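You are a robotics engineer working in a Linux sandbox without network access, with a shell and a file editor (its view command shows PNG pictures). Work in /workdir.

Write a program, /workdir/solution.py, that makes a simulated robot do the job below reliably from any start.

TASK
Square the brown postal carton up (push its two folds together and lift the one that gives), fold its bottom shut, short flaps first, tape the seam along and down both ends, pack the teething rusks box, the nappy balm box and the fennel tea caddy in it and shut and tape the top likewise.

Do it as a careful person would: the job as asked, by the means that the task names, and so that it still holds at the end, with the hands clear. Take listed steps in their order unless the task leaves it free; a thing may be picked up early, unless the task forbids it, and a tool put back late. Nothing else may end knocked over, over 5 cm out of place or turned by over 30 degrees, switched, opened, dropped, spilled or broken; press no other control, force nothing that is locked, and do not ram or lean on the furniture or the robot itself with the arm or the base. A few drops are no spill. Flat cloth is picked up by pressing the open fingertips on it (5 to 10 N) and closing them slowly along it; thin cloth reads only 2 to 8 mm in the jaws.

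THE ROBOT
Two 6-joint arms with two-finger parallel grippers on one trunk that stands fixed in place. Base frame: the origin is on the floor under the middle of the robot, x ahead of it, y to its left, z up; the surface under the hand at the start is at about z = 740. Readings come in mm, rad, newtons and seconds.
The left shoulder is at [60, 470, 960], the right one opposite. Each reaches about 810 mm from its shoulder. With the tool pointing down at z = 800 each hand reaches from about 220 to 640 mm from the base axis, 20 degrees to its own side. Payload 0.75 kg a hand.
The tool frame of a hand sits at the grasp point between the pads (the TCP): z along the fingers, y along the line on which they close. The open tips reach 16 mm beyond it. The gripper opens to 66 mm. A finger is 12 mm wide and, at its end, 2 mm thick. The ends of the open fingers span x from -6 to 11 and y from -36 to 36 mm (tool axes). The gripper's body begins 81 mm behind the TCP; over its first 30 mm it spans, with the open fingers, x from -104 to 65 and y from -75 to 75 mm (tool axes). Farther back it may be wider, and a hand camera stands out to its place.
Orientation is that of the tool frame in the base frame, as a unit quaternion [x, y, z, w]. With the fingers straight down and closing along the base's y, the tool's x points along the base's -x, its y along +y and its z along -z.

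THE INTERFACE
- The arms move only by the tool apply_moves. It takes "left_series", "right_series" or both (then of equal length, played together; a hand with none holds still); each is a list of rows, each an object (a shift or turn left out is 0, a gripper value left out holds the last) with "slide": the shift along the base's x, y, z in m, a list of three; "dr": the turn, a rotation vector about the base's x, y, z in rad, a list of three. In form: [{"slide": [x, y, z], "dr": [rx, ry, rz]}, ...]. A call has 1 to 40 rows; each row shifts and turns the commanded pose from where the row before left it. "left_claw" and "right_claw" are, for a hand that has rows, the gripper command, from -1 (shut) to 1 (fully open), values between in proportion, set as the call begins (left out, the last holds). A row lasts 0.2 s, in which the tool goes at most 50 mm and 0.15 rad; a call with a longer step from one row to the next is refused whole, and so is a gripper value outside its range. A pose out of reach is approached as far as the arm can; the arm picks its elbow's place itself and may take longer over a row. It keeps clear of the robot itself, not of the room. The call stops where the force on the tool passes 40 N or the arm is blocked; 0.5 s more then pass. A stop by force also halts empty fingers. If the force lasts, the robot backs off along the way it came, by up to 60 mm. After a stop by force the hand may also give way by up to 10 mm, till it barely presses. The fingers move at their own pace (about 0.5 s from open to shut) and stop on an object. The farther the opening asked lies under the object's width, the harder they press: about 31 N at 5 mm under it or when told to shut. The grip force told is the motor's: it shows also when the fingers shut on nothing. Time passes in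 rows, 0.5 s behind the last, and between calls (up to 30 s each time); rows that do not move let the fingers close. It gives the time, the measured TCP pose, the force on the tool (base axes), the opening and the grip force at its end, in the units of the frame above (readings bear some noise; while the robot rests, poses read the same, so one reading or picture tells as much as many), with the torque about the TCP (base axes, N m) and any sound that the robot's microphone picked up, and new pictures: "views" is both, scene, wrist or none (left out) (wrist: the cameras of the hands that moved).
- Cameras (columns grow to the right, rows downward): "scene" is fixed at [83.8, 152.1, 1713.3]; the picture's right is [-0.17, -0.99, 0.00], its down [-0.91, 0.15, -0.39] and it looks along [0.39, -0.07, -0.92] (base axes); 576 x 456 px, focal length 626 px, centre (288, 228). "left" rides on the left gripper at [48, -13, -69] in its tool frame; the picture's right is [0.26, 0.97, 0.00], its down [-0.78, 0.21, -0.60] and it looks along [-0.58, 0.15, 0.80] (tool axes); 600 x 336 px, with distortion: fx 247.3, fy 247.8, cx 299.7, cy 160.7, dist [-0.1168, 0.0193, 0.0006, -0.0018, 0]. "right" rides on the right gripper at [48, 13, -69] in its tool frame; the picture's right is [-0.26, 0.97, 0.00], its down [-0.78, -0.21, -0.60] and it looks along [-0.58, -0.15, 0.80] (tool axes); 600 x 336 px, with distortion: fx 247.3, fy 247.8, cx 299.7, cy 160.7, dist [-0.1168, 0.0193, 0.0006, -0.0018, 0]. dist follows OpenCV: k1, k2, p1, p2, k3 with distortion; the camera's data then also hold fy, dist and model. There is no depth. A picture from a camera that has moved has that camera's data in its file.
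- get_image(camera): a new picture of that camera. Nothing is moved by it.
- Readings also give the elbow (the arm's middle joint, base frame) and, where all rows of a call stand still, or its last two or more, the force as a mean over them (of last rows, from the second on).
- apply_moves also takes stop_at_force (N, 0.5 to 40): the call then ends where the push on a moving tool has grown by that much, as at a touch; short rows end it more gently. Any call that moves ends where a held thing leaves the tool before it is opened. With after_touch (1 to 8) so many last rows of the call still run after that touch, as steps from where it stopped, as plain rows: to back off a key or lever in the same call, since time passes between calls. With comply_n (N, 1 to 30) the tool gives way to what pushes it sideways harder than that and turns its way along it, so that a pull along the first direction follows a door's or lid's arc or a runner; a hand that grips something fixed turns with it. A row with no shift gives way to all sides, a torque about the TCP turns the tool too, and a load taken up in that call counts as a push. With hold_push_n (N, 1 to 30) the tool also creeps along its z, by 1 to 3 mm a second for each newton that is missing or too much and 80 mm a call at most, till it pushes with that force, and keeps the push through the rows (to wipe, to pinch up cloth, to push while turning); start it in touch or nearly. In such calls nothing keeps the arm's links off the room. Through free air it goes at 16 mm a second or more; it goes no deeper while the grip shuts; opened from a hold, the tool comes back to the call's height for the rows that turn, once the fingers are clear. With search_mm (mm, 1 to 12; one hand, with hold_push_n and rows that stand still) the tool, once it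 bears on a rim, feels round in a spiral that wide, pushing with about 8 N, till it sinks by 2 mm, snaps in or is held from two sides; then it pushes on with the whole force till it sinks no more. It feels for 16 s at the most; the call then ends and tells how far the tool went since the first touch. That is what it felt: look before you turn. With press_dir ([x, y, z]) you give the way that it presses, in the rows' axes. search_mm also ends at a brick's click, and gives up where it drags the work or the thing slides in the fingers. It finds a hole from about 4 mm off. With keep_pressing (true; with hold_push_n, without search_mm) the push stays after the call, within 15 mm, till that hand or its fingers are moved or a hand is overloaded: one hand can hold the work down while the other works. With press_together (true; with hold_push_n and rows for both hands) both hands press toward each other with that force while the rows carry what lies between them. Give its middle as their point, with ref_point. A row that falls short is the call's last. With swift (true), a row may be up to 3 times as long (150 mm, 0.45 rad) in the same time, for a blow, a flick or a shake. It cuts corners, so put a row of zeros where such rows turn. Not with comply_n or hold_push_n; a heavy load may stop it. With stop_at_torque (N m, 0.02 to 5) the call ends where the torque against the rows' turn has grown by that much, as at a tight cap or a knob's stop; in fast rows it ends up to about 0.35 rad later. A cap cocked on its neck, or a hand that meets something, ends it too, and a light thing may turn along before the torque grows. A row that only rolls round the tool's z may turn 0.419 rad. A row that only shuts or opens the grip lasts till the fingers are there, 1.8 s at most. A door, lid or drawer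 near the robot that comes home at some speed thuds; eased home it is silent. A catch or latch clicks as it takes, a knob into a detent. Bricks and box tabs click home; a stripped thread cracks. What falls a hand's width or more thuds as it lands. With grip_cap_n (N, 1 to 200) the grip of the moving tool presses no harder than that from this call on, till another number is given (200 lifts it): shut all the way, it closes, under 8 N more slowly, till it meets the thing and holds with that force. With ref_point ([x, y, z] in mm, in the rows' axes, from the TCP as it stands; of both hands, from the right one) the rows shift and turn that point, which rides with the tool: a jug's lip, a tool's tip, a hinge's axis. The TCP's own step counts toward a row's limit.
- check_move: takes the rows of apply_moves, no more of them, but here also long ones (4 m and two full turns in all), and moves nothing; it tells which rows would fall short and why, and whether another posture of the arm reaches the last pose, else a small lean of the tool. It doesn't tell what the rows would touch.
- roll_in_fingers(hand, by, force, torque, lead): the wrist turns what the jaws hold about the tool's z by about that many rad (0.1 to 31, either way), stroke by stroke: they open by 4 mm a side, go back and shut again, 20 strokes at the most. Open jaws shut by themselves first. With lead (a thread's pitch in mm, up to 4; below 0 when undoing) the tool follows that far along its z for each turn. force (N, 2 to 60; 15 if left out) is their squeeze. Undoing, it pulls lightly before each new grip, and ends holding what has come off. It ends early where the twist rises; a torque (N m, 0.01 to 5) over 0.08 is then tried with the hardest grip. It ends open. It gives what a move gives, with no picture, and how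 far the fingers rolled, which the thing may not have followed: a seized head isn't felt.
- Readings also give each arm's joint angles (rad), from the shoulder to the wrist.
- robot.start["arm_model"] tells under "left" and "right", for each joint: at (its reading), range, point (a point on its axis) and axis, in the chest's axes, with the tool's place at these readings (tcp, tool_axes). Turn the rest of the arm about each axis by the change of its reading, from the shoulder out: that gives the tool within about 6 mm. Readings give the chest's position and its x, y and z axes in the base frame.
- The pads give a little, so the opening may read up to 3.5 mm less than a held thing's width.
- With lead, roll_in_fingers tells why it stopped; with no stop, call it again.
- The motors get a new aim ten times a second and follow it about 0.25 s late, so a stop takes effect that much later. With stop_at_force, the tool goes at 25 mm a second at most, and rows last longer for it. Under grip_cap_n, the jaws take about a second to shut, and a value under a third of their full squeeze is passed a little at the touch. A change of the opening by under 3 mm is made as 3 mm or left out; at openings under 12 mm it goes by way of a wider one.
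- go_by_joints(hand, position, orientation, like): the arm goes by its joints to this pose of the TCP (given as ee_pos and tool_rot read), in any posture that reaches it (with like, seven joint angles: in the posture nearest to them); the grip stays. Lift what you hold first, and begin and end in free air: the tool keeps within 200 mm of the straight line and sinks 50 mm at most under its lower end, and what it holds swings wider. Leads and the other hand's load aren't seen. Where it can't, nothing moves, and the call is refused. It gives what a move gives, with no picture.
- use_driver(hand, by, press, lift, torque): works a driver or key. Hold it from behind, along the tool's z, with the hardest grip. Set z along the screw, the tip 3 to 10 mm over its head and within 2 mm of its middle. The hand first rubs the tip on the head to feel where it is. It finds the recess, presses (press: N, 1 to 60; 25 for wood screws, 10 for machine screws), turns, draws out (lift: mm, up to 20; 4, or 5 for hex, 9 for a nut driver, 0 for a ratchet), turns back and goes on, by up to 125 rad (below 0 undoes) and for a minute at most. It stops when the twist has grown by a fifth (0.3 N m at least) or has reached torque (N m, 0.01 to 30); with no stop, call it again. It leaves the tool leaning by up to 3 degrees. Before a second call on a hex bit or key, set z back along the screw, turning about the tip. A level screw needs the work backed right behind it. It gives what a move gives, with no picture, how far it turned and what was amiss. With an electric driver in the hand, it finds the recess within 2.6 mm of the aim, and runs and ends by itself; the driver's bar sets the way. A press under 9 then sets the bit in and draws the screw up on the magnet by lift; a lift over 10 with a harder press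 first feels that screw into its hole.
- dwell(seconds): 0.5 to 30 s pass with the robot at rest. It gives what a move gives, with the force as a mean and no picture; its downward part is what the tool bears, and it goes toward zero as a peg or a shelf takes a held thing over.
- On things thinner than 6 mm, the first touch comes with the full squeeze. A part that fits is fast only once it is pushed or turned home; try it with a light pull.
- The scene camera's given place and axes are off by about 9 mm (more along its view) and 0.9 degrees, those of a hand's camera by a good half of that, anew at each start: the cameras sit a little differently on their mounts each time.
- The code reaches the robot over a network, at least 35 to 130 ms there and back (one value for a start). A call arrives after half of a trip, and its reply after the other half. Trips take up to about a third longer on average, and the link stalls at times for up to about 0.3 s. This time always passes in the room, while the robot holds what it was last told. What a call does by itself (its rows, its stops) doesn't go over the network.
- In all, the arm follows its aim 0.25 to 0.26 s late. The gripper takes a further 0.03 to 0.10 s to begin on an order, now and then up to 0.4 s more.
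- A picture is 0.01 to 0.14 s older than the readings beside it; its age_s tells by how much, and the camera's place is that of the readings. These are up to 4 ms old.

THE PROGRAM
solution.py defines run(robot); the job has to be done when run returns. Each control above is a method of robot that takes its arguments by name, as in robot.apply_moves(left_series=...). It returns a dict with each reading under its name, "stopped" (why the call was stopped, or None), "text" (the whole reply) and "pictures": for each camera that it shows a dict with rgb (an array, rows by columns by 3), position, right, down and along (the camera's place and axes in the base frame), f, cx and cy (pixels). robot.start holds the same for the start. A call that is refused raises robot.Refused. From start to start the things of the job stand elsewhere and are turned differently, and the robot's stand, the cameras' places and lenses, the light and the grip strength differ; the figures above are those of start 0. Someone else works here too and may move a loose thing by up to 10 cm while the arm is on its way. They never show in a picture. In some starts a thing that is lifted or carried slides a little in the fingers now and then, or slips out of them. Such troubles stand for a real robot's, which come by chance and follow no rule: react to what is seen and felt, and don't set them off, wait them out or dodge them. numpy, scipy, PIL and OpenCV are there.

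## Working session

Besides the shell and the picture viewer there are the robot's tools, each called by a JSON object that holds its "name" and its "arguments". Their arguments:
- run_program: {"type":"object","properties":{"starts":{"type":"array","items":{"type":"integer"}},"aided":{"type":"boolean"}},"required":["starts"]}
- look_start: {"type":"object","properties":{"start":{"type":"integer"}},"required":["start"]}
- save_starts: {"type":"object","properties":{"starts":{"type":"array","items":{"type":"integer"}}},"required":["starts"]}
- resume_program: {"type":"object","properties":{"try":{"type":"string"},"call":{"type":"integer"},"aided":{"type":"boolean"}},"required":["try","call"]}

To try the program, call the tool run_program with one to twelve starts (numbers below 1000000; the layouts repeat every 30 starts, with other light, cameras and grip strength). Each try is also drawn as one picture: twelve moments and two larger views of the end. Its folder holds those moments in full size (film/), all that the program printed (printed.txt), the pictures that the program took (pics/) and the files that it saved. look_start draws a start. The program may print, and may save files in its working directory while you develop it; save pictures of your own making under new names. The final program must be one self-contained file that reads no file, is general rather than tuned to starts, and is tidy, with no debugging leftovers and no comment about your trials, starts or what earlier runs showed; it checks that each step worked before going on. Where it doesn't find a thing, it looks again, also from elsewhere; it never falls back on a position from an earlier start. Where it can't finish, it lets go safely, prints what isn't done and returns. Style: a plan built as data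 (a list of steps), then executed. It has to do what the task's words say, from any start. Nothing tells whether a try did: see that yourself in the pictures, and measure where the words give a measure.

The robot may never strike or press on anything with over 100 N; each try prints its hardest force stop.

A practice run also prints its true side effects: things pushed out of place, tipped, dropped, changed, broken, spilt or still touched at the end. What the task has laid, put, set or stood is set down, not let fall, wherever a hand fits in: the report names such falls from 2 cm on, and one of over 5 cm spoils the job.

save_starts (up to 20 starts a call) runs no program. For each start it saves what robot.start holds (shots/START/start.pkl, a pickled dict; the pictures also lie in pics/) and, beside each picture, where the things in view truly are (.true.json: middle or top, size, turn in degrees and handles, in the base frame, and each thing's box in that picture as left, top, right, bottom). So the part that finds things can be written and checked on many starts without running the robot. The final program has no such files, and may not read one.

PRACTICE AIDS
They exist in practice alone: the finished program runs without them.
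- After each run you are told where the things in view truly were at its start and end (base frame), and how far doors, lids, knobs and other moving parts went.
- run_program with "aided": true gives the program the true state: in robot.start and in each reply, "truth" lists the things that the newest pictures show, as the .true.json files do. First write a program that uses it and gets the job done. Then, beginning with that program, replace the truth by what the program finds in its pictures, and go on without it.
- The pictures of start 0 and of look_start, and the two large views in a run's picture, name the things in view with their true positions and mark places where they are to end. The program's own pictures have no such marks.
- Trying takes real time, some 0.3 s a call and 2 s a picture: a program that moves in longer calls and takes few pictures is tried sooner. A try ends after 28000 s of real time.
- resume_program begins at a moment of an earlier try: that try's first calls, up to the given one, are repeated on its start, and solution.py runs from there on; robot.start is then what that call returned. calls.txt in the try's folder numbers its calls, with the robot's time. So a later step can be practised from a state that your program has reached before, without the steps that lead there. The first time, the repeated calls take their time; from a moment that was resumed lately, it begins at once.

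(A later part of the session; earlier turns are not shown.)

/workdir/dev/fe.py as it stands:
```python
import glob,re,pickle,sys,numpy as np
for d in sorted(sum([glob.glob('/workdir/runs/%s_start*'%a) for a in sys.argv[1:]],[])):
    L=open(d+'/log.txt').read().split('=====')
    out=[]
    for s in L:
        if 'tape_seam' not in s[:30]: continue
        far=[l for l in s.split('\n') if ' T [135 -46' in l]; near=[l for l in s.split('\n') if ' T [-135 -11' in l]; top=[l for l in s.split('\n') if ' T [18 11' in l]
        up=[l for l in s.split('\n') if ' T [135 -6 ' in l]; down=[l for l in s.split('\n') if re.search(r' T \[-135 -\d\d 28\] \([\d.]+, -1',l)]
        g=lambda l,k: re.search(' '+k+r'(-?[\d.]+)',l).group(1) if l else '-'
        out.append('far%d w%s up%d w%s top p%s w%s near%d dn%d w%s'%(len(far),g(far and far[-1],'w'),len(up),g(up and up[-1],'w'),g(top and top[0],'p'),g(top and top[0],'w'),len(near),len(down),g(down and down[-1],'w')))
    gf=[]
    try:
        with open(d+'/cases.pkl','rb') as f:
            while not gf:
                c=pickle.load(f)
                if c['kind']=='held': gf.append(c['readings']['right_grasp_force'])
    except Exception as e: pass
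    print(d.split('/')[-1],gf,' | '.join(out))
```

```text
truly, at the start (base frame, mm): brown postal carton middle [399.0, 21.0, 742.0], turned -79.0 degrees; teething rusks box middle [460.0, 330.0, 779.0], turned -74.0 degrees; brown postal carton inside top [355.0, 12.0, 828.0], turned -79.0 degrees; nappy balm box middle [292.0, 281.0, 761.0], turned -70.0 degrees; fennel tea caddy middle [376.0, 306.0, 780.0], turned -74.0 degrees; brown postal carton front bottom flap middle [307.0, 3.0, 742.0], turned to 0.0 degrees (shut 90.0, open 0.0); brown postal carton left bottom flap middle [304.0, 38.0, 749.0], turned to 0.0 degrees (shut 90.0, open 0.0); brown postal carton left wall middle [392.0, 55.0, 749.0], turned to 2.0 degrees (shut 90.0, open 0.0); brown postal carton back bottom flap middle [339.0, -164.0, 752.0], turned to 0.0 degrees (shut 90.0, open 0.0); brown postal carton back wall middle [431.0, -146.0, 752.0], turned to 178.0 degrees (shut 90.0, open 0.0); brown postal carton front top flap middle [491.0, 39.0, 742.0], turned to 0.0 degrees (shut 90.0, open 0.0); brown postal carton left top flap middle [480.0, 73.0, 749.0], turned to 0.0 degrees (shut 90.0, open 0.0); brown postal carton back top flap middle [523.0, -128.0, 752.0], turned to 0.0 degrees (shut 90.0, open 0.0); cream goods tray middle [378.0, 306.0, 747.0], turned -74.0 degrees; red tape gun middle [505.0, -390.0, 769.0], turned 6.0 degrees
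truly, at the end (base frame, mm): brown postal carton middle [363.0, 16.0, 792.0], turned 12.0 degrees; cream goods tray middle [378.0, 306.0, 747.0], turned -74.0 degrees; brown postal carton back wall middle [407.0, -153.0, 792.0], turned to 92.2 degrees (shut 90.0, open 0.0); brown postal carton back top flap middle [398.0, -110.0, 843.0], turned to 89.9 degrees (shut 90.0, open 0.0); brown postal carton left top flap middle [308.0, -84.0, 839.0], turned to 90.0 degrees (shut 90.0, open 0.0); red tape gun middle [520.0, -390.0, 769.0], turned 6.0 degrees; brown postal carton left wall middle [266.0, -95.0, 792.0], turned to 87.8 degrees (shut 90.0, open 0.0); brown postal carton front top flap middle [373.0, -27.0, 843.0], turned to 90.3 degrees (shut 90.0, open 0.0); brown postal carton right top flap middle [462.0, -53.0, 836.0], turned to 94.8 degrees (shut 90.0, open 0.0); brown postal carton right wall middle [504.0, -42.0, 792.0], turned to 87.8 degrees (shut 90.0, open 0.0)
truly, parts that move: brown postal carton front bottom flap turns from 90 (shut) to 0 (open) degrees: 0 at the start, -32.8 to 90.4 on the way, 90.1 at the end; brown postal carton left bottom flap turns from 90 (shut) to 0 (open) degrees: 0 at the start, 0 to 157.4 on the way, 89.8 at the end; brown postal carton left wall turns from 90 (shut) to 0 (open) degrees: 2 at the start, 2 to 131.6 on the way, 87.8 at the end; brown postal carton back bottom flap turns from 90 (shut) to 0 (open) degrees: 0 at the start, -32.5 to 90.4 on the way, 90.1 at the end; brown postal carton back wall turns from 90 (shut) to 0 (open) degrees: 178 at the start, 48.4 to 178 on the way, 92.2 at the end; brown postal carton front top flap turns from 90 (shut) to 0 (open) degrees: 0 at the start, -48.8 to 90.3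 on the way, 90.3 at the end; brown postal carton left top flap turns from 90 (shut) to 0 (open) degrees: 0 at the start, -0.4 to 95.1 on the way, 90 at the end; brown postal carton back top flap turns from 90 (shut) to 0 (open) degrees: 0 at the start, -50.9 to 90.4 on the way, 89.9 at the end
The carton is packed and taped.

start 184: the program ran to its end; ended at 1169 s after 603 calls; force stops 0; side effects: none; picture: runs/143_start184/film.png
truly, at the start (base frame, mm): brown postal carton middle [378.0, 7.0, 742.0], turned -82.0 degrees; teething rusks box middle [567.0, 294.0, 779.0], turned -104.0 degrees; brown postal carton inside top [334.0, 1.0, 828.0], turned -82.0 degrees; nappy balm box middle [397.0, 336.0, 761.0], turned -100.0 degrees; fennel tea caddy middle [483.0, 315.0, 780.0], turned -104.0 degrees; brown postal carton front bottom flap middle [285.0, -6.0, 742.0], turned to 0.0 degrees (shut 90.0, open 0.0); brown postal carton back wall middle [403.0, -161.0, 752.0], turned to 178.0 degrees (shut 90.0, open 0.0); brown postal carton back bottom flap middle [310.0, -174.0, 752.0], turned to 0.0 degrees (shut 90.0, open 0.0); brown postal carton left wall middle [373.0, 42.0, 749.0], turned to 2.0 degrees (shut 90.0, open 0.0); brown postal carton left bottom flap middle [284.0, 29.0, 749.0], turned to 0.0 degrees (shut 90.0, open 0.0); brown postal carton front top flap middle [471.0, 21.0, 742.0], turned to 0.0 degrees (shut 90.0, open 0.0); brown postal carton back top flap middle [496.0, -147.0, 752.0], turned to 0.0 degrees (shut 90.0, open 0.0); brown postal carton left top flap middle [462.0, 55.0, 749.0], turned to 0.0 degrees (shut 90.0, open 0.0); cream goods tray middle [485.0, 314.0, 747.0], turned -104.0 degrees
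truly, at the end (base frame, mm): brown postal carton middle [364.0, 12.0, 792.0], turned 12.0 degrees; brown postal carton back wall middle [406.0, -156.0, 792.0], turned to 92.2 degrees (shut 90.0, open 0.0); brown postal carton back top flap middle [397.0, -114.0, 843.0], turned to 89.8 degrees (shut 90.0, open 0.0); cream goods tray middle [485.0, 314.0, 747.0], turned -104.0 degrees; brown postal carton left top flap middle [308.0, -87.0, 839.0], turned to 90.0 degrees (shut 90.0, open 0.0); brown postal carton left wall middle [266.0, -98.0, 792.0], turned to 87.8 degrees (shut 90.0, open 0.0); red tape gun middle [562.0, -421.0, 769.0], turned 1.0 degrees; brown postal carton front top flap middle [373.0, -30.0, 843.0], turned to 90.3 degrees (shut 90.0, open 0.0); brown postal carton right top flap middle [462.0, -57.0, 834.0], turned to 96.2 degrees (shut 90.0, open 0.0); brown postal carton right wall middle [504.0, -46.0, 792.0], turned to 87.8 degrees (shut 90.0, open 0.0)
truly, parts that move: brown postal carton front bottom flap turns from 90 (shut) to 0 (open) degrees: 0 at the start, -32 to 90.4 on the way, 90 at the end; brown postal carton back wall turns from 90 (shut) to 0 (open) degrees: 178 at the start, 45.2 to 178 on the way, 92.2 at the end; brown postal carton back bottom flap turns from 90 (shut) to 0 (open) degrees: 0 at the start, -32.8 to 90.5 on the way, 90 at the end; brown postal carton left wall turns from 90 (shut) to 0 (open) degrees: 2 at the start, 2 to 134.8 on the way, 87.8 at the end; brown postal carton left bottom flap turns from 90 (shut) to 0 (open) degrees: 0 at the start, -2 to 154.9 on the way, 89.8 at the end; brown postal carton front top flap turns from 90 (shut) to 0 (open) degrees: 0 at the start, -49.3 to 90.3 on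 the way, 90.3 at the end; brown postal carton back top flap turns from 90 (shut) to 0 (open) degrees: 0 at the start, -52 to 90.4 on the way, 89.8 at the end; brown postal carton left top flap turns from 90 (shut) to 0 (open) degrees: 0 at the start, 0 to 93.6 on the way, 90 at the end
The carton is packed and taped.

start 179: the program ran to its end; ended at 1159 s after 593 calls; force stops 0; side effects: none; picture: runs/143_start179/film.png
truly, at the start (base frame, mm): brown postal carton middle [410.0, 45.0, 742.0], turned -90.0 degrees; teething rusks box middle [520.0, 290.0, 779.0], turned -90.0 degrees; brown postal carton inside top [365.0, 45.0, 828.0], turned -90.0 degrees; nappy balm box middle [345.0, 290.0, 761.0], turned -86.0 degrees; fennel tea caddy middle [433.0, 290.0, 780.0], turned -90.0 degrees; brown postal carton front bottom flap middle [316.0, 45.0, 742.0], turned to 0.0 degrees (shut 90.0, open 0.0); brown postal carton back bottom flap middle [316.0, -125.0, 752.0], turned to 0.0 degrees (shut 90.0, open 0.0); brown postal carton left bottom flap middle [320.0, 80.0, 749.0], turned to 0.0 degrees (shut 90.0, open 0.0); brown postal carton back wall middle [410.0, -125.0, 752.0], turned to 178.0 degrees (shut 90.0, open 0.0); brown postal carton left wall middle [410.0, 80.0, 749.0], turned to 2.0 degrees (shut 90.0, open 0.0); cream goods tray middle [435.0, 290.0, 747.0], turned -90.0 degrees; brown postal carton front top flap middle [504.0, 45.0, 742.0], turned to 0.0 degrees (shut 90.0, open 0.0); brown postal carton left top flap middle [500.0, 80.0, 749.0], turned to 0.0 degrees (shut 90.0, open 0.0); brown postal carton back top flap middle [504.0, -125.0, 752.0], turned to 0.0 degrees (shut 90.0, open 0.0); red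 tape gun middle [435.0, -385.0, 769.0], turned 10.0 degrees
truly, at the end (base frame, mm): brown postal carton middle [363.0, 17.0, 792.0], turned 13.0 degrees; red tape gun middle [444.0, -381.0, 769.0], turned 10.0 degrees; cream goods tray middle [435.0, 290.0, 747.0], turned -90.0 degrees; brown postal carton back wall middle [409.0, -151.0, 792.0], turned to 92.3 degrees (shut 90.0, open 0.0); brown postal carton back top flap middle [399.0, -109.0, 843.0], turned to 89.9 degrees (shut 90.0, open 0.0); brown postal carton left top flap middle [309.0, -83.0, 839.0], turned to 90.0 degrees (shut 90.0, open 0.0); brown postal carton left wall middle [267.0, -95.0, 792.0], turned to 87.7 degrees (shut 90.0, open 0.0); brown postal carton front top flap middle [373.0, -25.0, 843.0], turned to 90.3 degrees (shut 90.0, open 0.0); brown postal carton right top flap middle [463.0, -50.0, 834.0], turned to 96.2 degrees (shut 90.0, open 0.0); brown postal carton right wall middle [504.0, -39.0, 792.0], turned to 87.7 degrees (shut 90.0, open 0.0)
truly, parts that move: brown postal carton front bottom flap turns from 90 (shut) to 0 (open) degrees: 0 at the start, -31.2 to 90.4 on the way, 90.1 at the end; brown postal carton back bottom flap turns from 90 (shut) to 0 (open) degrees: 0 at the start, -33.1 to 90.4 on the way, 90.1 at the end; brown postal carton left bottom flap turns from 90 (shut) to 0 (open) degrees: 0 at the start, -0.9 to 154.7 on the way, 89.8 at the end; brown postal carton back wall turns from 90 (shut) to 0 (open) degrees: 178 at the start, 49.4 to 178 on the way, 92.3 at the end; brown postal carton left wall turns from 90 (shut) to 0 (open) degrees: 2 at the start, 2 to 130.6 on the way, 87.7 at the end; brown postal carton front top flap turns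 from 90 (shut) to 0 (open) degrees: 0 at the start, -48.2 to 90.3 on the way, 90.3 at the end; brown postal carton left top flap turns from 90 (shut) to 0 (open) degrees: 0 at the start, 0 to 92.5 on the way, 90 at the end; brown postal carton back top flap turns from 90 (shut) to 0 (open) degrees: 0 at the start, -52.9 to 90.4 on the way, 89.9 at the end
The carton is packed and taped.

start 213: the program ran to its end; ended at 1163 s after 607 calls; force stops 0; side effects: none; picture: runs/143_start213/film.png
truly, at the start (base frame, mm): brown postal carton middle [441.0, 16.0, 742.0], turned -91.0 degrees; teething rusks box middle [494.0, 307.0, 779.0], turned -87.0 degrees; brown postal carton inside top [397.0, 17.0, 828.0], turned -91.0 degrees; nappy balm box middle [319.0, 299.0, 761.0], turned -83.0 degrees; fennel tea caddy middle [407.0, 303.0, 780.0], turned -87.0 degrees; cream goods tray middle [409.0, 303.0, 747.0], turned -87.0 degrees; brown postal carton front bottom flap middle [348.0, 17.0, 742.0], turned to 0.0 degrees (shut 90.0, open 0.0); brown postal carton back bottom flap middle [345.0, -152.0, 752.0], turned to 0.0 degrees (shut 90.0, open 0.0); brown postal carton left bottom flap middle [352.0, 53.0, 749.0], turned to 0.0 degrees (shut 90.0, open 0.0); brown postal carton back wall middle [439.0, -154.0, 752.0], turned to 178.0 degrees (shut 90.0, open 0.0); brown postal carton left wall middle [442.0, 51.0, 749.0], turned to 2.0 degrees (shut 90.0, open 0.0); brown postal carton left top flap middle [532.0, 50.0, 749.0], turned to 0.0 degrees (shut 90.0, open 0.0); brown postal carton front top flap middle [535.0, 15.0, 742.0], turned to 0.0 degrees (shut 90.0, open 0.0); brown postal carton back top flap middle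 [533.0, -155.0, 752.0], turned to 0.0 degrees (shut 90.0, open 0.0)
truly, at the end (base frame, mm): brown postal carton middle [368.0, 15.0, 792.0], turned 12.0 degrees; cream goods tray middle [409.0, 303.0, 747.0], turned -87.0 degrees; red tape gun middle [469.0, -411.0, 769.0], turned 30.0 degrees; brown postal carton back wall middle [409.0, -154.0, 792.0], turned to 92.0 degrees (shut 90.0, open 0.0); brown postal carton back top flap middle [401.0, -111.0, 843.0], turned to 89.9 degrees (shut 90.0, open 0.0); brown postal carton left top flap middle [311.0, -84.0, 839.0], turned to 90.0 degrees (shut 90.0, open 0.0); brown postal carton left wall middle [270.0, -94.0, 792.0], turned to 88.0 degrees (shut 90.0, open 0.0); brown postal carton front top flap middle [377.0, -27.0, 843.0], turned to 90.3 degrees (shut 90.0, open 0.0); brown postal carton right top flap middle [466.0, -54.0, 835.0], turned to 95.3 degrees (shut 90.0, open 0.0); brown postal carton right wall middle [508.0, -44.0, 792.0], turned to 88.0 degrees (shut 90.0, open 0.0)
truly, parts that move: brown postal carton front bottom flap turns from 90 (shut) to 0 (open) degrees: 0 at the start, -30.9 to 90.5 on the way, 90 at the end; brown postal carton back bottom flap turns from 90 (shut) to 0 (open) degrees: 0 at the start, -31.8 to 90.5 on the way, 90 at the end; brown postal carton left bottom flap turns from 90 (shut) to 0 (open) degrees: 0 at the start, -2.5 to 157.3 on the way, 89.8 at the end; brown postal carton back wall turns from 90 (shut) to 0 (open) degrees: 178 at the start, 46 to 178 on the way, 92 at the end; brown postal carton left wall turns from 90 (shut) to 0 (open) degrees: 2 at the start, 2 to 134 on the way, 88 at the end; brown postal carton left top flap turns from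 90 (shut) to 0 (open) degrees: 0 at the start, -1 to 92.2 on the way, 90 at the end; brown postal carton front top flap turns from 90 (shut) to 0 (open) degrees: 0 at the start, -50.3 to 90.3 on the way, 90.3 at the end; brown postal carton back top flap turns from 90 (shut) to 0 (open) degrees: 0 at the start, -52 to 90.4 on the way, 89.9 at the end
The carton is packed and taped.

start 194: the program ran to its end; ended at 1152 s after 598 calls; force stops 0; side effects: none; picture: runs/143_start194/film.png
truly, at the start (base frame, mm): brown postal carton middle [383.0, 43.0, 742.0], turned -88.0 degrees; teething rusks box middle [513.0, 339.0, 779.0], turned -89.0 degrees; brown postal carton inside top [338.0, 42.0, 828.0], turned -88.0 degrees; nappy balm box middle [338.0, 336.0, 761.0], turned -85.0 degrees; fennel tea caddy middle [426.0, 337.0, 780.0], turned -89.0 degrees; brown postal carton left bottom flap middle [292.0, 76.0, 749.0], turned to 0.0 degrees (shut 90.0, open 0.0); brown postal carton front bottom flap middle [289.0, 40.0, 742.0], turned to 0.0 degrees (shut 90.0, open 0.0); brown postal carton left wall middle [381.0, 79.0, 749.0], turned to 2.0 degrees (shut 90.0, open 0.0); brown postal carton back bottom flap middle [294.0, -129.0, 752.0], turned to 0.0 degrees (shut 90.0, open 0.0); brown postal carton back wall middle [388.0, -126.0, 752.0], turned to 178.0 degrees (shut 90.0, open 0.0); brown postal carton left top flap middle [471.0, 81.0, 749.0], turned to 0.0 degrees (shut 90.0, open 0.0); brown postal carton front top flap middle [476.0, 46.0, 742.0], turned to 0.0 degrees (shut 90.0, open 0.0); cream goods tray middle [428.0, 337.0, 747.0], turned -89.0 degrees; brown postal carton back top flap middle [482.0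, -123.0, 752.0], turned to 0.0 degrees (shut 90.0, open 0.0)
truly, at the end (base frame, mm): brown postal carton middle [360.0, 22.0, 792.0], turned 13.0 degrees; red tape gun middle [456.0, -370.0, 769.0], turned 13.0 degrees; cream goods tray middle [428.0, 337.0, 747.0], turned -89.0 degrees; brown postal carton back wall middle [405.0, -146.0, 792.0], turned to 92.3 degrees (shut 90.0, open 0.0); brown postal carton back top flap middle [395.0, -104.0, 843.0], turned to 89.9 degrees (shut 90.0, open 0.0); brown postal carton left top flap middle [305.0, -78.0, 839.0], turned to 90.0 degrees (shut 90.0, open 0.0); brown postal carton left wall middle [264.0, -89.0, 792.0], turned to 87.7 degrees (shut 90.0, open 0.0); brown postal carton front top flap middle [370.0, -20.0, 843.0], turned to 90.3 degrees (shut 90.0, open 0.0); brown postal carton right top flap middle [460.0, -46.0, 834.0], turned to 96.5 degrees (shut 90.0, open 0.0); brown postal carton right wall middle [501.0, -35.0, 792.0], turned to 87.7 degrees (shut 90.0, open 0.0)
truly, parts that move: brown postal carton left bottom flap turns from 90 (shut) to 0 (open) degrees: 0 at the start, -1.2 to 157 on the way, 89.8 at the end; brown postal carton front bottom flap turns from 90 (shut) to 0 (open) degrees: 0 at the start, -31 to 90.4 on the way, 90.1 at the end; brown postal carton left wall turns from 90 (shut) to 0 (open) degrees: 2 at the start, 2 to 131.5 on the way, 87.7 at the end; brown postal carton back bottom flap turns from 90 (shut) to 0 (open) degrees: 0 at the start, -32.3 to 90.5 on the way, 90.1 at the end; brown postal carton back wall turns from 90 (shut) to 0 (open) degrees: 178 at the start, 48.5 to 178 on the way, 92.3 at the end; brown postal carton left top flap turns from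 90 (shut) to 0 (open) degrees: 0 at the start, -0.9 to 93.2 on the way, 90 at the end; brown postal carton front top flap turns from 90 (shut) to 0 (open) degrees: 0 at the start, -50.2 to 90.3 on the way, 90.3 at the end; brown postal carton back top flap turns from 90 (shut) to 0 (open) degrees: 0 at the start, -50.6 to 90.4 on the way, 89.9 at the end
The carton is packed and taped.

start 186: the program ran to its end; ended at 1138 s after 597 calls; force stops 0; side effects: none; picture: runs/143_start186/film.png
truly, at the start (base frame, mm): brown postal carton middle [406.0, -2.0, 742.0], turned -76.0 degrees; teething rusks box middle [555.0, 277.0, 779.0], turned -92.0 degrees; brown postal carton inside top [363.0, -13.0, 828.0], turned -76.0 degrees; nappy balm box middle [380.0, 282.0, 761.0], turned -88.0 degrees; fennel tea caddy middle [468.0, 280.0, 780.0], turned -92.0 degrees; brown postal carton front bottom flap middle [315.0, -25.0, 742.0], turned to 0.0 degrees (shut 90.0, open 0.0); brown postal carton left bottom flap middle [310.0, 10.0, 749.0], turned to 0.0 degrees (shut 90.0, open 0.0); brown postal carton back bottom flap middle [356.0, -190.0, 752.0], turned to 0.0 degrees (shut 90.0, open 0.0); brown postal carton left wall middle [398.0, 32.0, 749.0], turned to 2.0 degrees (shut 90.0, open 0.0); brown postal carton back wall middle [447.0, -167.0, 752.0], turned to 178.0 degrees (shut 90.0, open 0.0); cream goods tray middle [470.0, 280.0, 747.0], turned -92.0 degrees; brown postal carton front top flap middle [497.0, 20.0, 742.0], turned to 0.0 degrees (shut 90.0, open 0.0); brown postal carton left top flap middle [485.0, 53.0, 749.0], turned to 0.0 degrees (shut 90.0, open 0.0); brown postal carton back top flap middle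 [538.0, -145.0, 752.0], turned to 0.0 degrees (shut 90.0, open 0.0); red tape gun middle [452.0, -404.0, 769.0], turned -16.0 degrees
truly, at the end (base frame, mm): brown postal carton middle [359.0, 20.0, 792.0], turned 13.0 degrees; red tape gun middle [463.0, -405.0, 769.0], turned -16.0 degrees; cream goods tray middle [470.0, 280.0, 747.0], turned -92.0 degrees; brown postal carton back wall middle [404.0, -147.0, 792.0], turned to 92.2 degrees (shut 90.0, open 0.0); brown postal carton back top flap middle [395.0, -105.0, 843.0], turned to 89.9 degrees (shut 90.0, open 0.0); brown postal carton left top flap middle [305.0, -80.0, 839.0], turned to 90.0 degrees (shut 90.0, open 0.0); brown postal carton left wall middle [263.0, -92.0, 792.0], turned to 87.8 degrees (shut 90.0, open 0.0); brown postal carton front top flap middle [368.0, -22.0, 843.0], turned to 90.3 degrees (shut 90.0, open 0.0); brown postal carton right top flap middle [459.0, -47.0, 835.0], turned to 94.9 degrees (shut 90.0, open 0.0); brown postal carton right wall middle [500.0, -36.0, 792.0], turned to 87.8 degrees (shut 90.0, open 0.0)
truly, parts that move: brown postal carton front bottom flap turns from 90 (shut) to 0 (open) degrees: 0 at the start, -33.5 to 90.4 on the way, 90 at the end; brown postal carton left bottom flap turns from 90 (shut) to 0 (open) degrees: 0 at the start, 0 to 158.9 on the way, 89.8 at the end; brown postal carton back bottom flap turns from 90 (shut) to 0 (open) degrees: 0 at the start, -33 to 90.4 on the way, 90 at the end; brown postal carton left wall turns from 90 (shut) to 0 (open) degrees: 2 at the start, 2 to 131.1 on the way, 87.8 at the end; brown postal carton back wall turns from 90 (shut) to 0 (open) degrees: 178 at the start, 48.9 to 178 on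 the way, 92.2 at the end; brown postal carton front top flap turns from 90 (shut) to 0 (open) degrees: 0 at the start, -50.8 to 90.3 on the way, 90.3 at the end; brown postal carton left top flap turns from 90 (shut) to 0 (open) degrees: 0 at the start, -0.4 to 93.1 on the way, 90 at the end; brown postal carton back top flap turns from 90 (shut) to 0 (open) degrees: 0 at the start, -51.3 to 90.4 on the way, 89.9 at the end
The carton is packed and taped.

start 178: the program ran to its end; ended at 1203 s after 602 calls; force stops 0; side effects: none; picture: runs/143_start178/film.png
truly, at the start (base frame, mm): brown postal carton middle [410.0, 45.0, 742.0], turned -90.0 degrees; teething rusks box middle [520.0, 290.0, 779.0], turned -90.0 degrees; brown postal carton inside top [365.0, 45.0, 828.0], turned -90.0 degrees; nappy balm box middle [345.0, 290.0, 761.0], turned -86.0 degrees; fennel tea caddy middle [433.0, 290.0, 780.0], turned -90.0 degrees; brown postal carton back bottom flap middle [316.0, -125.0, 752.0], turned to 0.0 degrees (shut 90.0, open 0.0); cream goods tray middle [435.0, 290.0, 747.0], turned -90.0 degrees; brown postal carton front bottom flap middle [316.0, 45.0, 742.0], turned to 0.0 degrees (shut 90.0, open 0.0); brown postal carton left bottom flap middle [320.0, 80.0, 749.0], turned to 0.0 degrees (shut 90.0, open 0.0); brown postal carton back wall middle [410.0, -125.0, 752.0], turned to 178.0 degrees (shut 90.0, open 0.0); brown postal carton left wall middle [410.0, 80.0, 749.0], turned to 2.0 degrees (shut 90.0, open 0.0); brown postal carton back top flap middle [504.0, -125.0, 752.0], turned to 0.0 degrees (shut 90.0, open 0.0); brown postal carton front top flap middle [504.0, 45.0, 742.0], turned to 0.0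 degrees (shut 90.0, open 0.0); brown postal carton left top flap middle [500.0, 80.0, 749.0], turned to 0.0 degrees (shut 90.0, open 0.0)
truly, at the end (base frame, mm): brown postal carton middle [362.0, 15.0, 792.0], turned 13.0 degrees; red tape gun middle [445.0, -384.0, 769.0], turned 10.0 degrees; cream goods tray middle [435.0, 290.0, 747.0], turned -90.0 degrees; brown postal carton back wall middle [407.0, -153.0, 792.0], turned to 92.3 degrees (shut 90.0, open 0.0); brown postal carton back top flap middle [397.0, -111.0, 843.0], turned to 89.9 degrees (shut 90.0, open 0.0); brown postal carton left top flap middle [307.0, -85.0, 839.0], turned to 90.0 degrees (shut 90.0, open 0.0); brown postal carton left wall middle [266.0, -96.0, 792.0], turned to 87.7 degrees (shut 90.0, open 0.0); brown postal carton front top flap middle [372.0, -27.0, 843.0], turned to 90.3 degrees (shut 90.0, open 0.0); brown postal carton right top flap middle [462.0, -53.0, 834.0], turned to 96.5 degrees (shut 90.0, open 0.0); brown postal carton right wall middle [503.0, -42.0, 792.0], turned to 87.7 degrees (shut 90.0, open 0.0)
truly, parts that move: brown postal carton back bottom flap turns from 90 (shut) to 0 (open) degrees: 0 at the start, -32.5 to 90.5 on the way, 90.1 at the end; brown postal carton front bottom flap turns from 90 (shut) to 0 (open) degrees: 0 at the start, -31.8 to 90.5 on the way, 90 at the end; brown postal carton left bottom flap turns from 90 (shut) to 0 (open) degrees: 0 at the start, -1.9 to 158.5 on the way, 89.8 at the end; brown postal carton back wall turns from 90 (shut) to 0 (open) degrees: 178 at the start, 48.6 to 178 on the way, 92.3 at the end; brown postal carton left wall turns from 90 (shut) to 0 (open) degrees: 2 at the start, 2 to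 131.4 on the way, 87.7 at the end; brown postal carton back top flap turns from 90 (shut) to 0 (open) degrees: 0 at the start, -51.2 to 90.4 on the way, 89.9 at the end; brown postal carton front top flap turns from 90 (shut) to 0 (open) degrees: 0 at the start, -59.1 to 90.3 on the way, 90.3 at the end; brown postal carton left top flap turns from 90 (shut) to 0 (open) degrees: 0 at the start, 0 to 92.2 on the way, 90 at the end
The carton is packed and taped.

start 190: the program ran to its end; ended at 1165 s after 599 calls; force stops 0; side effects: none; picture: runs/143_start190/film.png
truly, at the start (base frame, mm): brown postal carton middle [418.0, 31.0, 742.0], turned -75.0 degrees; teething rusks box middle [473.0, 301.0, 779.0], turned -91.0 degrees; brown postal carton inside top [375.0, 19.0, 828.0], turned -75.0 degrees; nappy balm box middle [298.0, 303.0, 761.0], turned -87.0 degrees; fennel tea caddy middle [386.0, 302.0, 780.0], turned -91.0 degrees; brown postal carton front bottom flap middle [328.0, 6.0, 742.0], turned to 0.0 degrees (shut 90.0, open 0.0); brown postal carton left bottom flap middle [322.0, 41.0, 749.0], turned to 0.0 degrees (shut 90.0, open 0.0); brown postal carton left wall middle [409.0, 64.0, 749.0], turned to 2.0 degrees (shut 90.0, open 0.0); brown postal carton back bottom flap middle [372.0, -158.0, 752.0], turned to 0.0 degrees (shut 90.0, open 0.0); brown postal carton back wall middle [463.0, -133.0, 752.0], turned to 178.0 degrees (shut 90.0, open 0.0); cream goods tray middle [388.0, 302.0, 747.0], turned -91.0 degrees; brown postal carton left top flap middle [496.0, 88.0, 749.0], turned to 0.0 degrees (shut 90.0, open 0.0); brown postal carton front top flap middle [509.0, 55.0, 742.0], turned to 0.0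 degrees (shut 90.0, open 0.0); brown postal carton back top flap middle [553.0, -109.0, 752.0], turned to 0.0 degrees (shut 90.0, open 0.0); red tape gun middle [455.0, -378.0, 769.0], turned -7.0 degrees
truly, at the end (base frame, mm): brown postal carton middle [361.0, 15.0, 792.0], turned 13.0 degrees; cream goods tray middle [388.0, 302.0, 747.0], turned -91.0 degrees; red tape gun middle [463.0, -378.0, 769.0], turned -7.0 degrees; brown postal carton back wall middle [406.0, -152.0, 792.0], turned to 92.3 degrees (shut 90.0, open 0.0); brown postal carton back top flap middle [397.0, -110.0, 843.0], turned to 89.9 degrees (shut 90.0, open 0.0); brown postal carton left top flap middle [307.0, -84.0, 839.0], turned to 90.0 degrees (shut 90.0, open 0.0); brown postal carton left wall middle [265.0, -96.0, 792.0], turned to 87.7 degrees (shut 90.0, open 0.0); brown postal carton front top flap middle [371.0, -27.0, 843.0], turned to 90.3 degrees (shut 90.0, open 0.0); brown postal carton right top flap middle [461.0, -52.0, 835.0], turned to 94.8 degrees (shut 90.0, open 0.0); brown postal carton right wall middle [503.0, -41.0, 792.0], turned to 87.7 degrees (shut 90.0, open 0.0)
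truly, parts that move: brown postal carton front bottom flap turns from 90 (shut) to 0 (open) degrees: 0 at the start, -33 to 90.5 on the way, 90 at the end; brown postal carton left bottom flap turns from 90 (shut) to 0 (open) degrees: 0 at the start, 0 to 157.4 on the way, 89.8 at the end; brown postal carton left wall turns from 90 (shut) to 0 (open) degrees: 2 at the start, 2 to 131.5 on the way, 87.7 at the end; brown postal carton back bottom flap turns from 90 (shut) to 0 (open) degrees: 0 at the start, -33.2 to 90.4 on the way, 90 at the end; brown postal carton back wall turns from 90 (shut) to 0 (open) degrees: 178 at the start, 48.5 to 178 on the way, 92.3 at the end; brown postal carton left top flap turns from 90 (shut) to 0 (open) degrees: 0 at the start, -0.1 to 93.7 on the way, 90 at the end; brown postal carton front top flap turns from 90 (shut) to 0 (open) degrees: 0 at the start, -48.9 to 90.3 on the way, 90.3 at the end; brown postal carton back top flap turns from 90 (shut) to 0 (open) degrees: 0 at the start, -51.1 to 90.4 on the way, 89.9 at the end
The carton is packed and taped.

start 196: the program ran to its end; ended at 1260 s after 668 calls; force stops 0; side effects: none; picture: runs/143_start196/film.png
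truly, at the start (base frame, mm): brown postal carton middle [427.0, 43.0, 742.0], turned -76.0 degrees; teething rusks box middle [517.0, 290.0, 779.0], turned -96.0 degrees; brown postal carton inside top [384.0, 33.0, 828.0], turned -76.0 degrees; nappy balm box middle [343.0, 308.0, 761.0], turned -92.0 degrees; fennel tea caddy middle [430.0, 299.0, 780.0], turned -96.0 degrees; brown postal carton back bottom flap middle [377.0, -144.0, 752.0], turned to 0.0 degrees (shut 90.0, open 0.0); brown postal carton front bottom flap middle [336.0, 21.0, 742.0], turned to 0.0 degrees (shut 90.0, open 0.0); brown postal carton left bottom flap middle [331.0, 56.0, 749.0], turned to 0.0 degrees (shut 90.0, open 0.0); brown postal carton back wall middle [468.0, -121.0, 752.0], turned to 178.0 degrees (shut 90.0, open 0.0); brown postal carton left wall middle [418.0, 78.0, 749.0], turned to 2.0 degrees (shut 90.0, open 0.0); cream goods tray middle [432.0, 299.0, 747.0], turned -96.0 degrees; brown postal carton back top flap middle [559.0, -99.0, 752.0], turned to 0.0 degrees (shut 90.0, open 0.0); brown postal carton front top flap middle [518.0, 66.0, 742.0], turned to 0.0 degrees (shut 90.0, open 0.0); brown postal carton left top flap middle [506.0, 99.0, 749.0], turned to 0.0 degrees (shut 90.0, open 0.0); red tape gun middle [524.0, -358.0, 769.0], turned 15.0 degrees
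truly, at the end (base frame, mm): brown postal carton middle [361.0, 20.0, 792.0], turned 14.0 degrees; cream goods tray middle [432.0, 299.0, 747.0], turned -96.0 degrees; brown postal carton back top flap middle [400.0, -104.0, 843.0], turned to 89.9 degrees (shut 90.0, open 0.0); brown postal carton back wall middle [411.0, -146.0, 792.0], turned to 92.3 degrees (shut 90.0, open 0.0); brown postal carton left top flap middle [309.0, -81.0, 839.0], turned to 90.0 degrees (shut 90.0, open 0.0); red tape gun middle [535.0, -356.0, 769.0], turned 15.0 degrees; brown postal carton left wall middle [268.0, -93.0, 792.0], turned to 87.7 degrees (shut 90.0, open 0.0); brown postal carton front top flap middle [372.0, -22.0, 843.0], turned to 90.3 degrees (shut 90.0, open 0.0); brown postal carton right top flap middle [463.0, -45.0, 834.0], turned to 96.8 degrees (shut 90.0, open 0.0); brown postal carton right wall middle [504.0, -33.0, 792.0], turned to 87.7 degrees (shut 90.0, open 0.0)
truly, parts that move: brown postal carton back bottom flap turns from 90 (shut) to 0 (open) degrees: 0 at the start, -31.1 to 90.5 on the way, 90.1 at the end; brown postal carton front bottom flap turns from 90 (shut) to 0 (open) degrees: 0 at the start, -31.5 to 90.4 on the way, 90.1 at the end; brown postal carton left bottom flap turns from 90 (shut) to 0 (open) degrees: 0 at the start, -0.7 to 156.4 on the way, 89.8 at the end; brown postal carton back wall turns from 90 (shut) to 0 (open) degrees: 178 at the start, 45.1 to 178 on the way, 92.3 at the end; brown postal carton left wall turns from 90 (shut) to 0 (open) degrees: 2 at the start, 2 to 134.9 on the way, 87.7 at the end; brown postal carton back top flap turns from 90 (shut) to 0 (open) degrees: 0 at the start, -51.1 to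 90.4 on the way, 89.9 at the end; brown postal carton front top flap turns from 90 (shut) to 0 (open) degrees: 0 at the start, -52.6 to 90.3 on the way, 90.3 at the end; brown postal carton left top flap turns from 90 (shut) to 0 (open) degrees: 0 at the start, -0.6 to 91.7 on the way, 90 at the end
Trying to pack the teething rusks box: stopped in row 5 (left hand): the held thing left the tool; the commanded pose is now the measured one.
Trying to pack the teething rusks box: stopped in row 5 (left hand): the held thing left the tool; the commanded pose is now the measured one.
The carton is packed and taped.
```

```bash
cd /workdir; python3 dev/fe.py 143; grep -H "TROUBLE\|STOP\|UNWIND\|UNSEEN" runs/143*/log.txt | cut -c10-160; cat dev/ends.py; python3 dev/ends.py 143
```

```text
143_start178 [] far2 w23 up1 w25 top p62 w23 near1 dn2 w24 | far3 w24 up1 w26 top p61 w24 near1 dn2 w27
143_start179 [] far2 w23 up1 w25 top p63 w23 near1 dn2 w25 | far2 w23 up1 w25 top p63 w23 near1 dn1 w25
143_start183 [] far4 w25 up1 w27 top p60 w24 near1 dn1 w26 | far2 w23 up2 w26 top p59 w24 near2 dn1 w27
143_start184 [] far4 w24 up1 w27 top p62 w23 near1 dn1 w27 | far3 w24 up1 w26 top p64 w23 near1 dn2 w26
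143_start186 [] far1 w22 up1 w24 top p64 w22 near1 dn2 w24 | far1 w22 up1 w24 top p64 w23 near1 dn2 w25
143_start190 [] far1 w22 up1 w24 top p65 w22 near1 dn2 w24 | far1 w22 up1 w24 top p65 w22 near1 dn2 w25
143_start194 [] far2 w23 up1 w25 top p62 w23 near1 dn2 w25 | far2 w23 up1 w25 top p62 w23 near1 dn2 w26
143_start195 [] far4 w24 up1 w26 top p62 w23 near1 dn2 w27 | far5 w25 up1 w27 top p62 w23 near1 dn1 w28
143_start196 [] far1 w22 up1 w24 top p65 w22 near1 dn2 w24 | far1 w22 up1 w24 top p63 w22 near1 dn2 w24
143_start197 [] far4 w25 up1 w27 top p62 w23 near1 dn2 w27 | far5 w26 up1 w28 top p62 w24 near1 dn1 w28
143_start213 [] far2 w23 up1 w25 top p62 w23 near1 dn2 w25 | far2 w23 up1 w25 top p62 w23 near1 dn2 w26
143_start57 [] far5 w25 up1 w28 top p62 w24 near1 dn2 w28 | far5 w26 up1 w28 top p61 w24 near1 dn2 w29
start178/log.txt:68 STOP stopped in row 9 (right hand): the held thing left the tool; the commanded pose is now the
start179/log.txt:67 STOP stopped in row 17 (right hand): the held thing left the tool; the commanded pose is now th
start183/log.txt:73 STOP stopped in row 11 (right hand): the held thing left the tool; the commanded pose is now th
start186/log.txt:71 STOP stopped in row 10 (right hand): the held thing left the tool; the commanded pose is now th
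start190/log.txt:68 STOP stopped in row 12 (right hand): the held thing left the tool; the commanded pose is now th
start194/log.txt:68 STOP stopped in row 19 (right hand): the held thing left the tool; the commanded pose is now th
start195/log.txt:72 STOP stopped in row 13 (right hand): the held thing left the tool; the commanded pose is now th
start196/log.txt:330 STOP stopped in row 5 (left hand): the held thing left the tool; the commanded pose is now the
start196/log.txt:TROUBLE stopped in row 5 (left hand): the held thing left the tool; the commanded pose is now the measured one
start196/log.txt:366 STOP stopped in row 5 (left hand): the held thing left the tool; the commanded pose is now the
start196/log.txt:TROUBLE stopped in row 5 (left hand): the held thing left the tool; the commanded pose is now the measured one
start197/log.txt:68 STOP stopped in row 12 (right hand): the held thing left the tool; the commanded pose is now th
start213/log.txt:71 STOP stopped in row 21 (right hand): the held thing left the tool; the commanded pose is now th
start57/log.txt:67 STOP stopped in row 10 (right hand): the held thing left the tool; the commanded pose is now th
import sys,glob
from PIL import Image, ImageDraw
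D=sorted(glob.glob('/workdir/runs/%s_start*'%sys.argv[1]),key=lambda d:int(d.split('start')[-1]))
D=[d for d in D if d.split('start')[-1] not in sys.argv[2:]]
W=Image.new('RGB',(5*380,((len(D)+4)//5)*520))
for i,d in enumerate(D):
    P=sorted(glob.glob(d+'/pics/*.png'),key=lambda p:int(p.split('/')[-1].split('_')[0]))
    r=[p for p in P if 'right' in p.split('/')[-1]][-1]
    s=Image.open(sorted(glob.glob(d+'/film/*.png'))[-1]); s=s.resize((380,300))
    ImageDraw.Draw(s).text((3,3),d.split('/')[-1],fill='yellow')
    x,y=(i%5)*380,(i//5)*520
    W.paste(s,(x,y)); W.paste(Image.open(r).resize((380,213)),(x,y+300))
W.save('/workdir/ends.png')
```

View /workdir/ends.png

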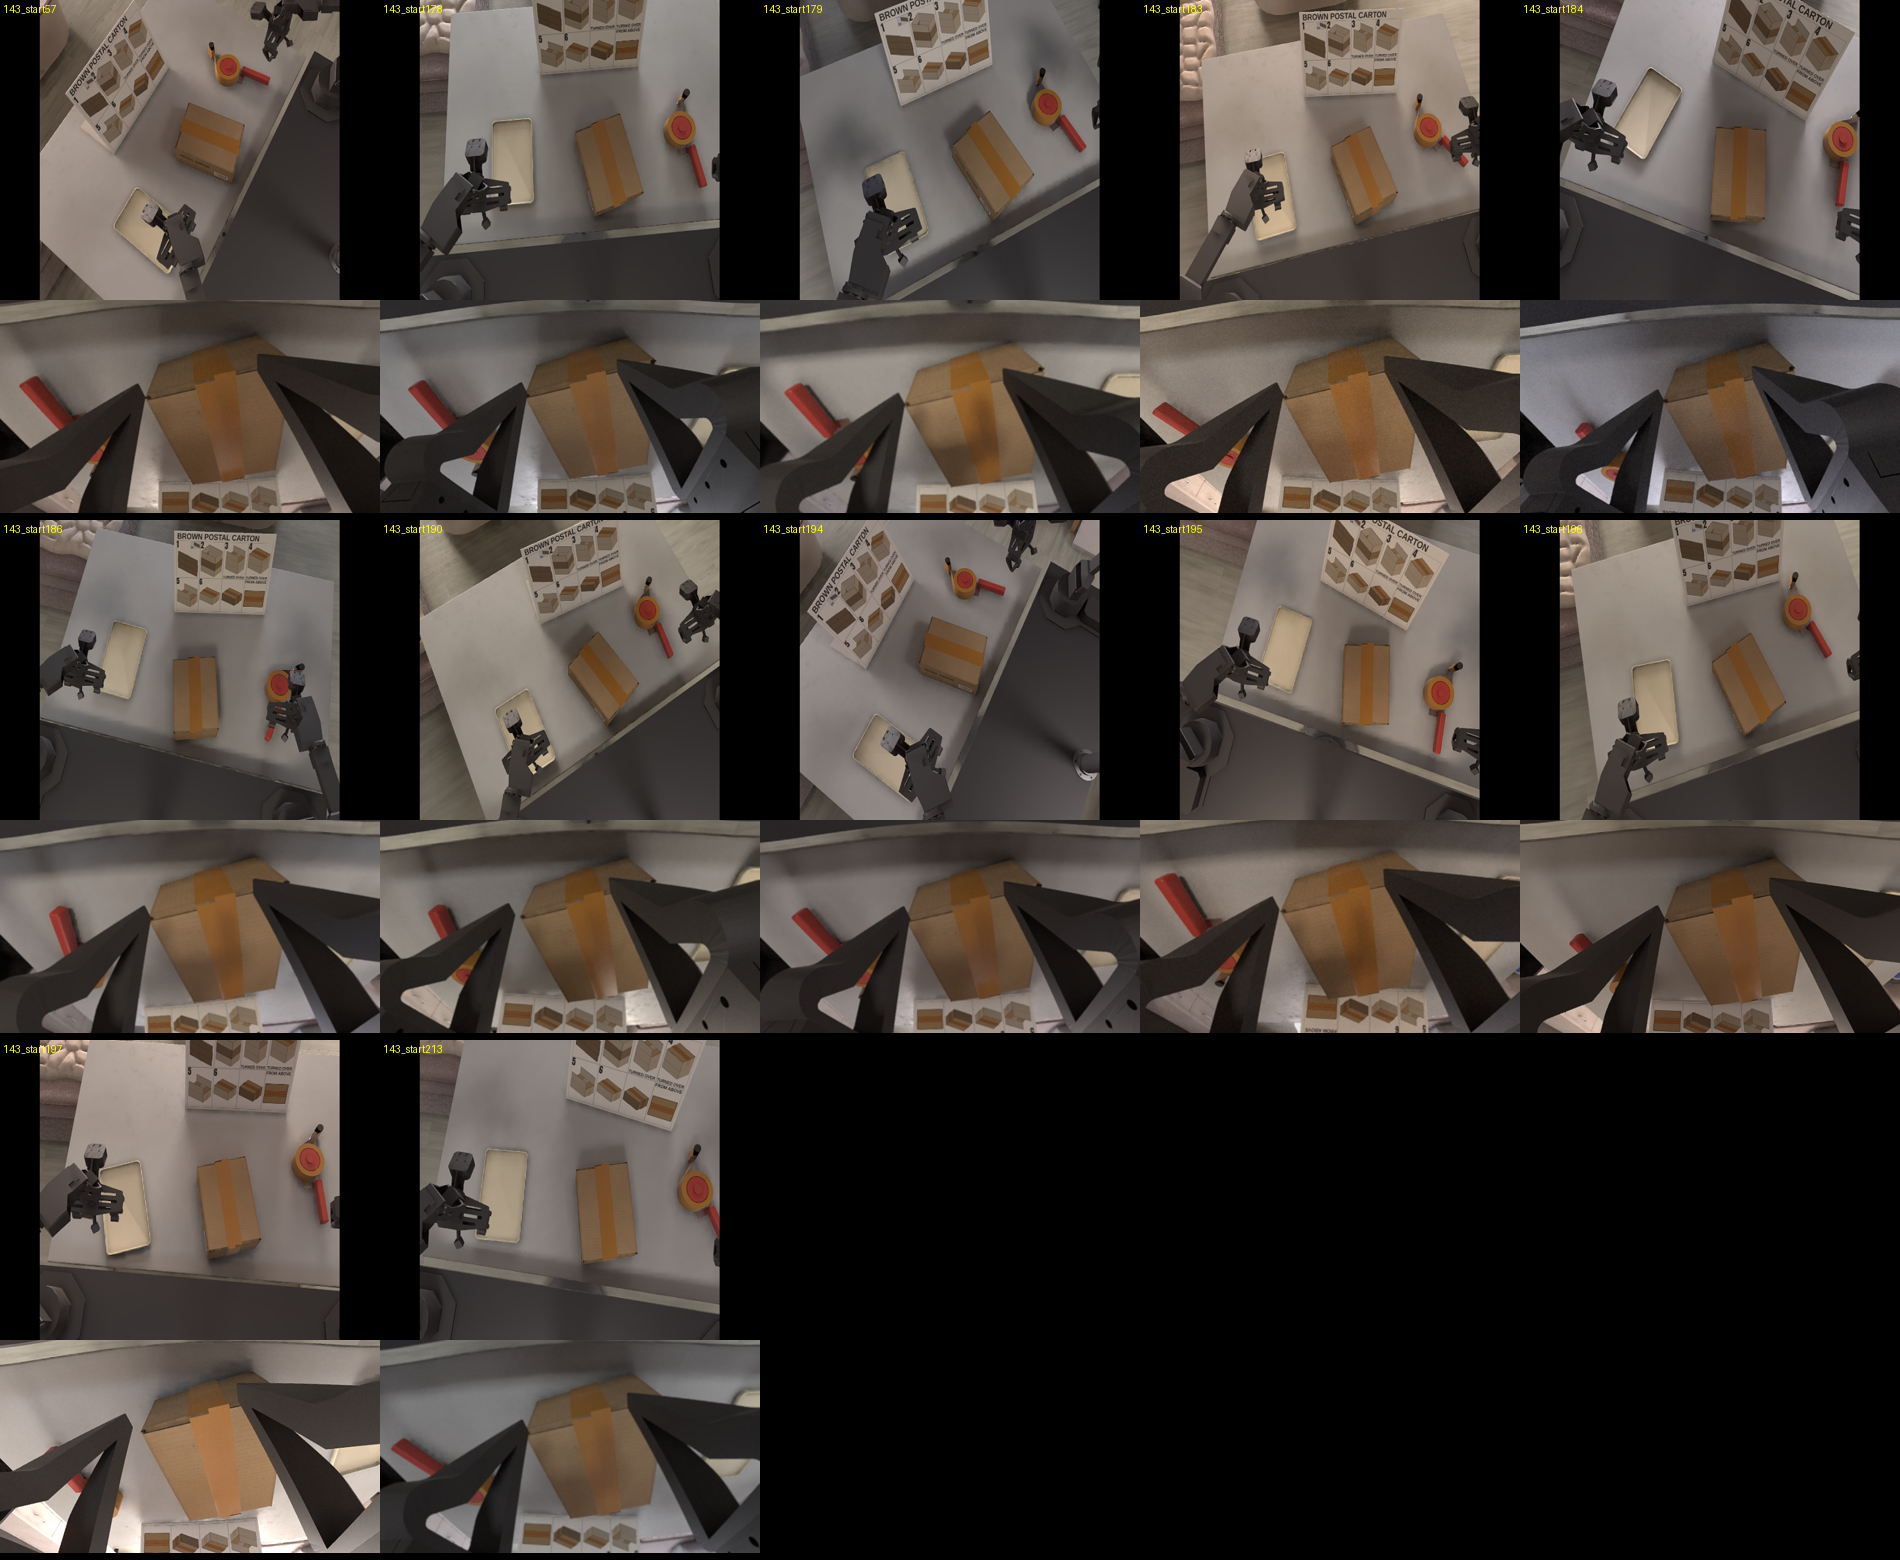

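```bash
cd /workdir; for d in runs/143*; do echo -n "${d#runs/143_} far: "; grep " T \[135 -46" $d/log.txt | grep rip | sed 's/.*> \[\([^]]*\)\].*/\1;/' | tr '\n' ' '; echo -n " near: "; grep -B1 " T \[-157" $d/log.txt | grep "T \[-135" | sed 's/.*> \[\([^]]*\)\].*/\1;/' | tr '\n' ' '; echo; done
dev/B final; cp solution.py dev/solution_final_144.py; wc -l solution.py; awk 'length>120' solution.py | wc -l; python3 -m pyflakes solution.py 2>&1 | head; grep -n "open(\|pickle\|truth\|CFG\|import " solution.py; grep -n "#" solution.py | cut -c1-150; ls runs | sed 's/.*_start//' | sort -nu | awk '$1>=216' | tr '\n' ' '; ls shots 2>/dev/null | sort -n | awk '$1>=216' | tr '\n' ' '
```

```text
start178 far: 136 -1 -46; 135 4 -48;  near: -135 -4 -50; -136 -7 -50; 
start179 far: 134 -2 -45; 135 5 -46;  near: -137 -7 -51; -137 -5 -44; 
start183 far: 136 -3 -49; 135 4 -51;  near: -135 -3 -48; -137 -5 -47; 
start184 far: 136 -3 -48; 135 4 -48;  near: -137 -1 -52; -136 -5 -52; 
start186 far: 135 -1 -47; 134 1 -49;  near: -136 -1 -50; -137 -6 -48; 
start190 far: 134 -6 -46; 134 3 -49;  near: -135 -7 -49; -136 -9 -49; 
start194 far: 134 -1 -46; 136 4 -49;  near: -136 -1 -52; -136 -10 -50; 
start195 far: 133 0 -47; 135 3 -48;  near: -135 -3 -49; -136 -3 -44; 
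start196 far: 133 -1 -47; 135 2 -50;  near: -135 -4 -50; -136 -8 -46; 
start197 far: 134 0 -47; 134 5 -47;  near: -136 -5 -50; -136 -5 -45; 
start213 far: 135 -2 -47; 133 3 -47;  near: -137 -2 -51; -136 -6 -52; 
start57 far: 135 -1 -48; 134 4 -48;  near: -135 -4 -49; -137 -6 -50; 
2050 solution.py
0
python3.13: No module named pyflakes
6:import re
7:from collections import namedtuple
8:from contextlib import suppress
9:from itertools import product
11:import cv2
12:import numpy as np
13:from scipy.spatial.transform import Rotation
1165:    def prise_open(self):
1221:    squaring.prise_open()
31:# ---------------------------------------------------------------- geometry
100:# ---------------------------------------------------------------- moving the arms
400:# ---------------------------------------------------------------- fitting models to pictures
402:# Log colour ratios (red to green, green to blue) against the table's, and how far off that hue a pixel may be.
429:        # An edge is given by its two corners and its two faces.
712:# ---------------------------------------------------------------- what the things look like
723:# Half the carton's length and width between the middles of its walls, half its walls' heights, and its flaps' length.
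731:# For each way that the carton rests: the height of its middle (lying: of its lower wall), its axes, and the angles of
732:# the flaps at the end that isn't being worked on.
806:# The gun lies on its plate. Once it has fallen, it may also lie plate up, or stand on its roll and its handle's end;
807:# the tape then covers the roller, and glare can hide the handle's colour.
827:# ---------------------------------------------------------------- looking
829:# What the robot learns about itself from its pictures, with how far each number may be off at first: the scene
830:# camera's error, and for each hand its joints' offsets and its camera's error in the tool's axes.
835:# How far a camera may be off beyond that in any one picture.
979:# ---------------------------------------------------------------- the job's state
1061:# ---------------------------------------------------------------- squaring up
1226:# ---------------------------------------------------------------- moving the squared carton
1279:# Where along the seam each hand pinches its long flap, and how it is held, so that both wrists stay within range.
1406:# ---------------------------------------------------------------- folding the flaps
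1573:# ---------------------------------------------------------------- picking things up
1613:# ---------------------------------------------------------------- packing
1673:# ---------------------------------------------------------------- taping
1730:# For each roll at which a fallen gun rests: the roll and pitch from which it drops into the next better rest.
1980:# ---------------------------------------------------------------- the plan
1982:# `back` is how many of the steps before it are done over when a step is tried again, and `place` is where both hands
1983:# reach the standing carton for it.
```

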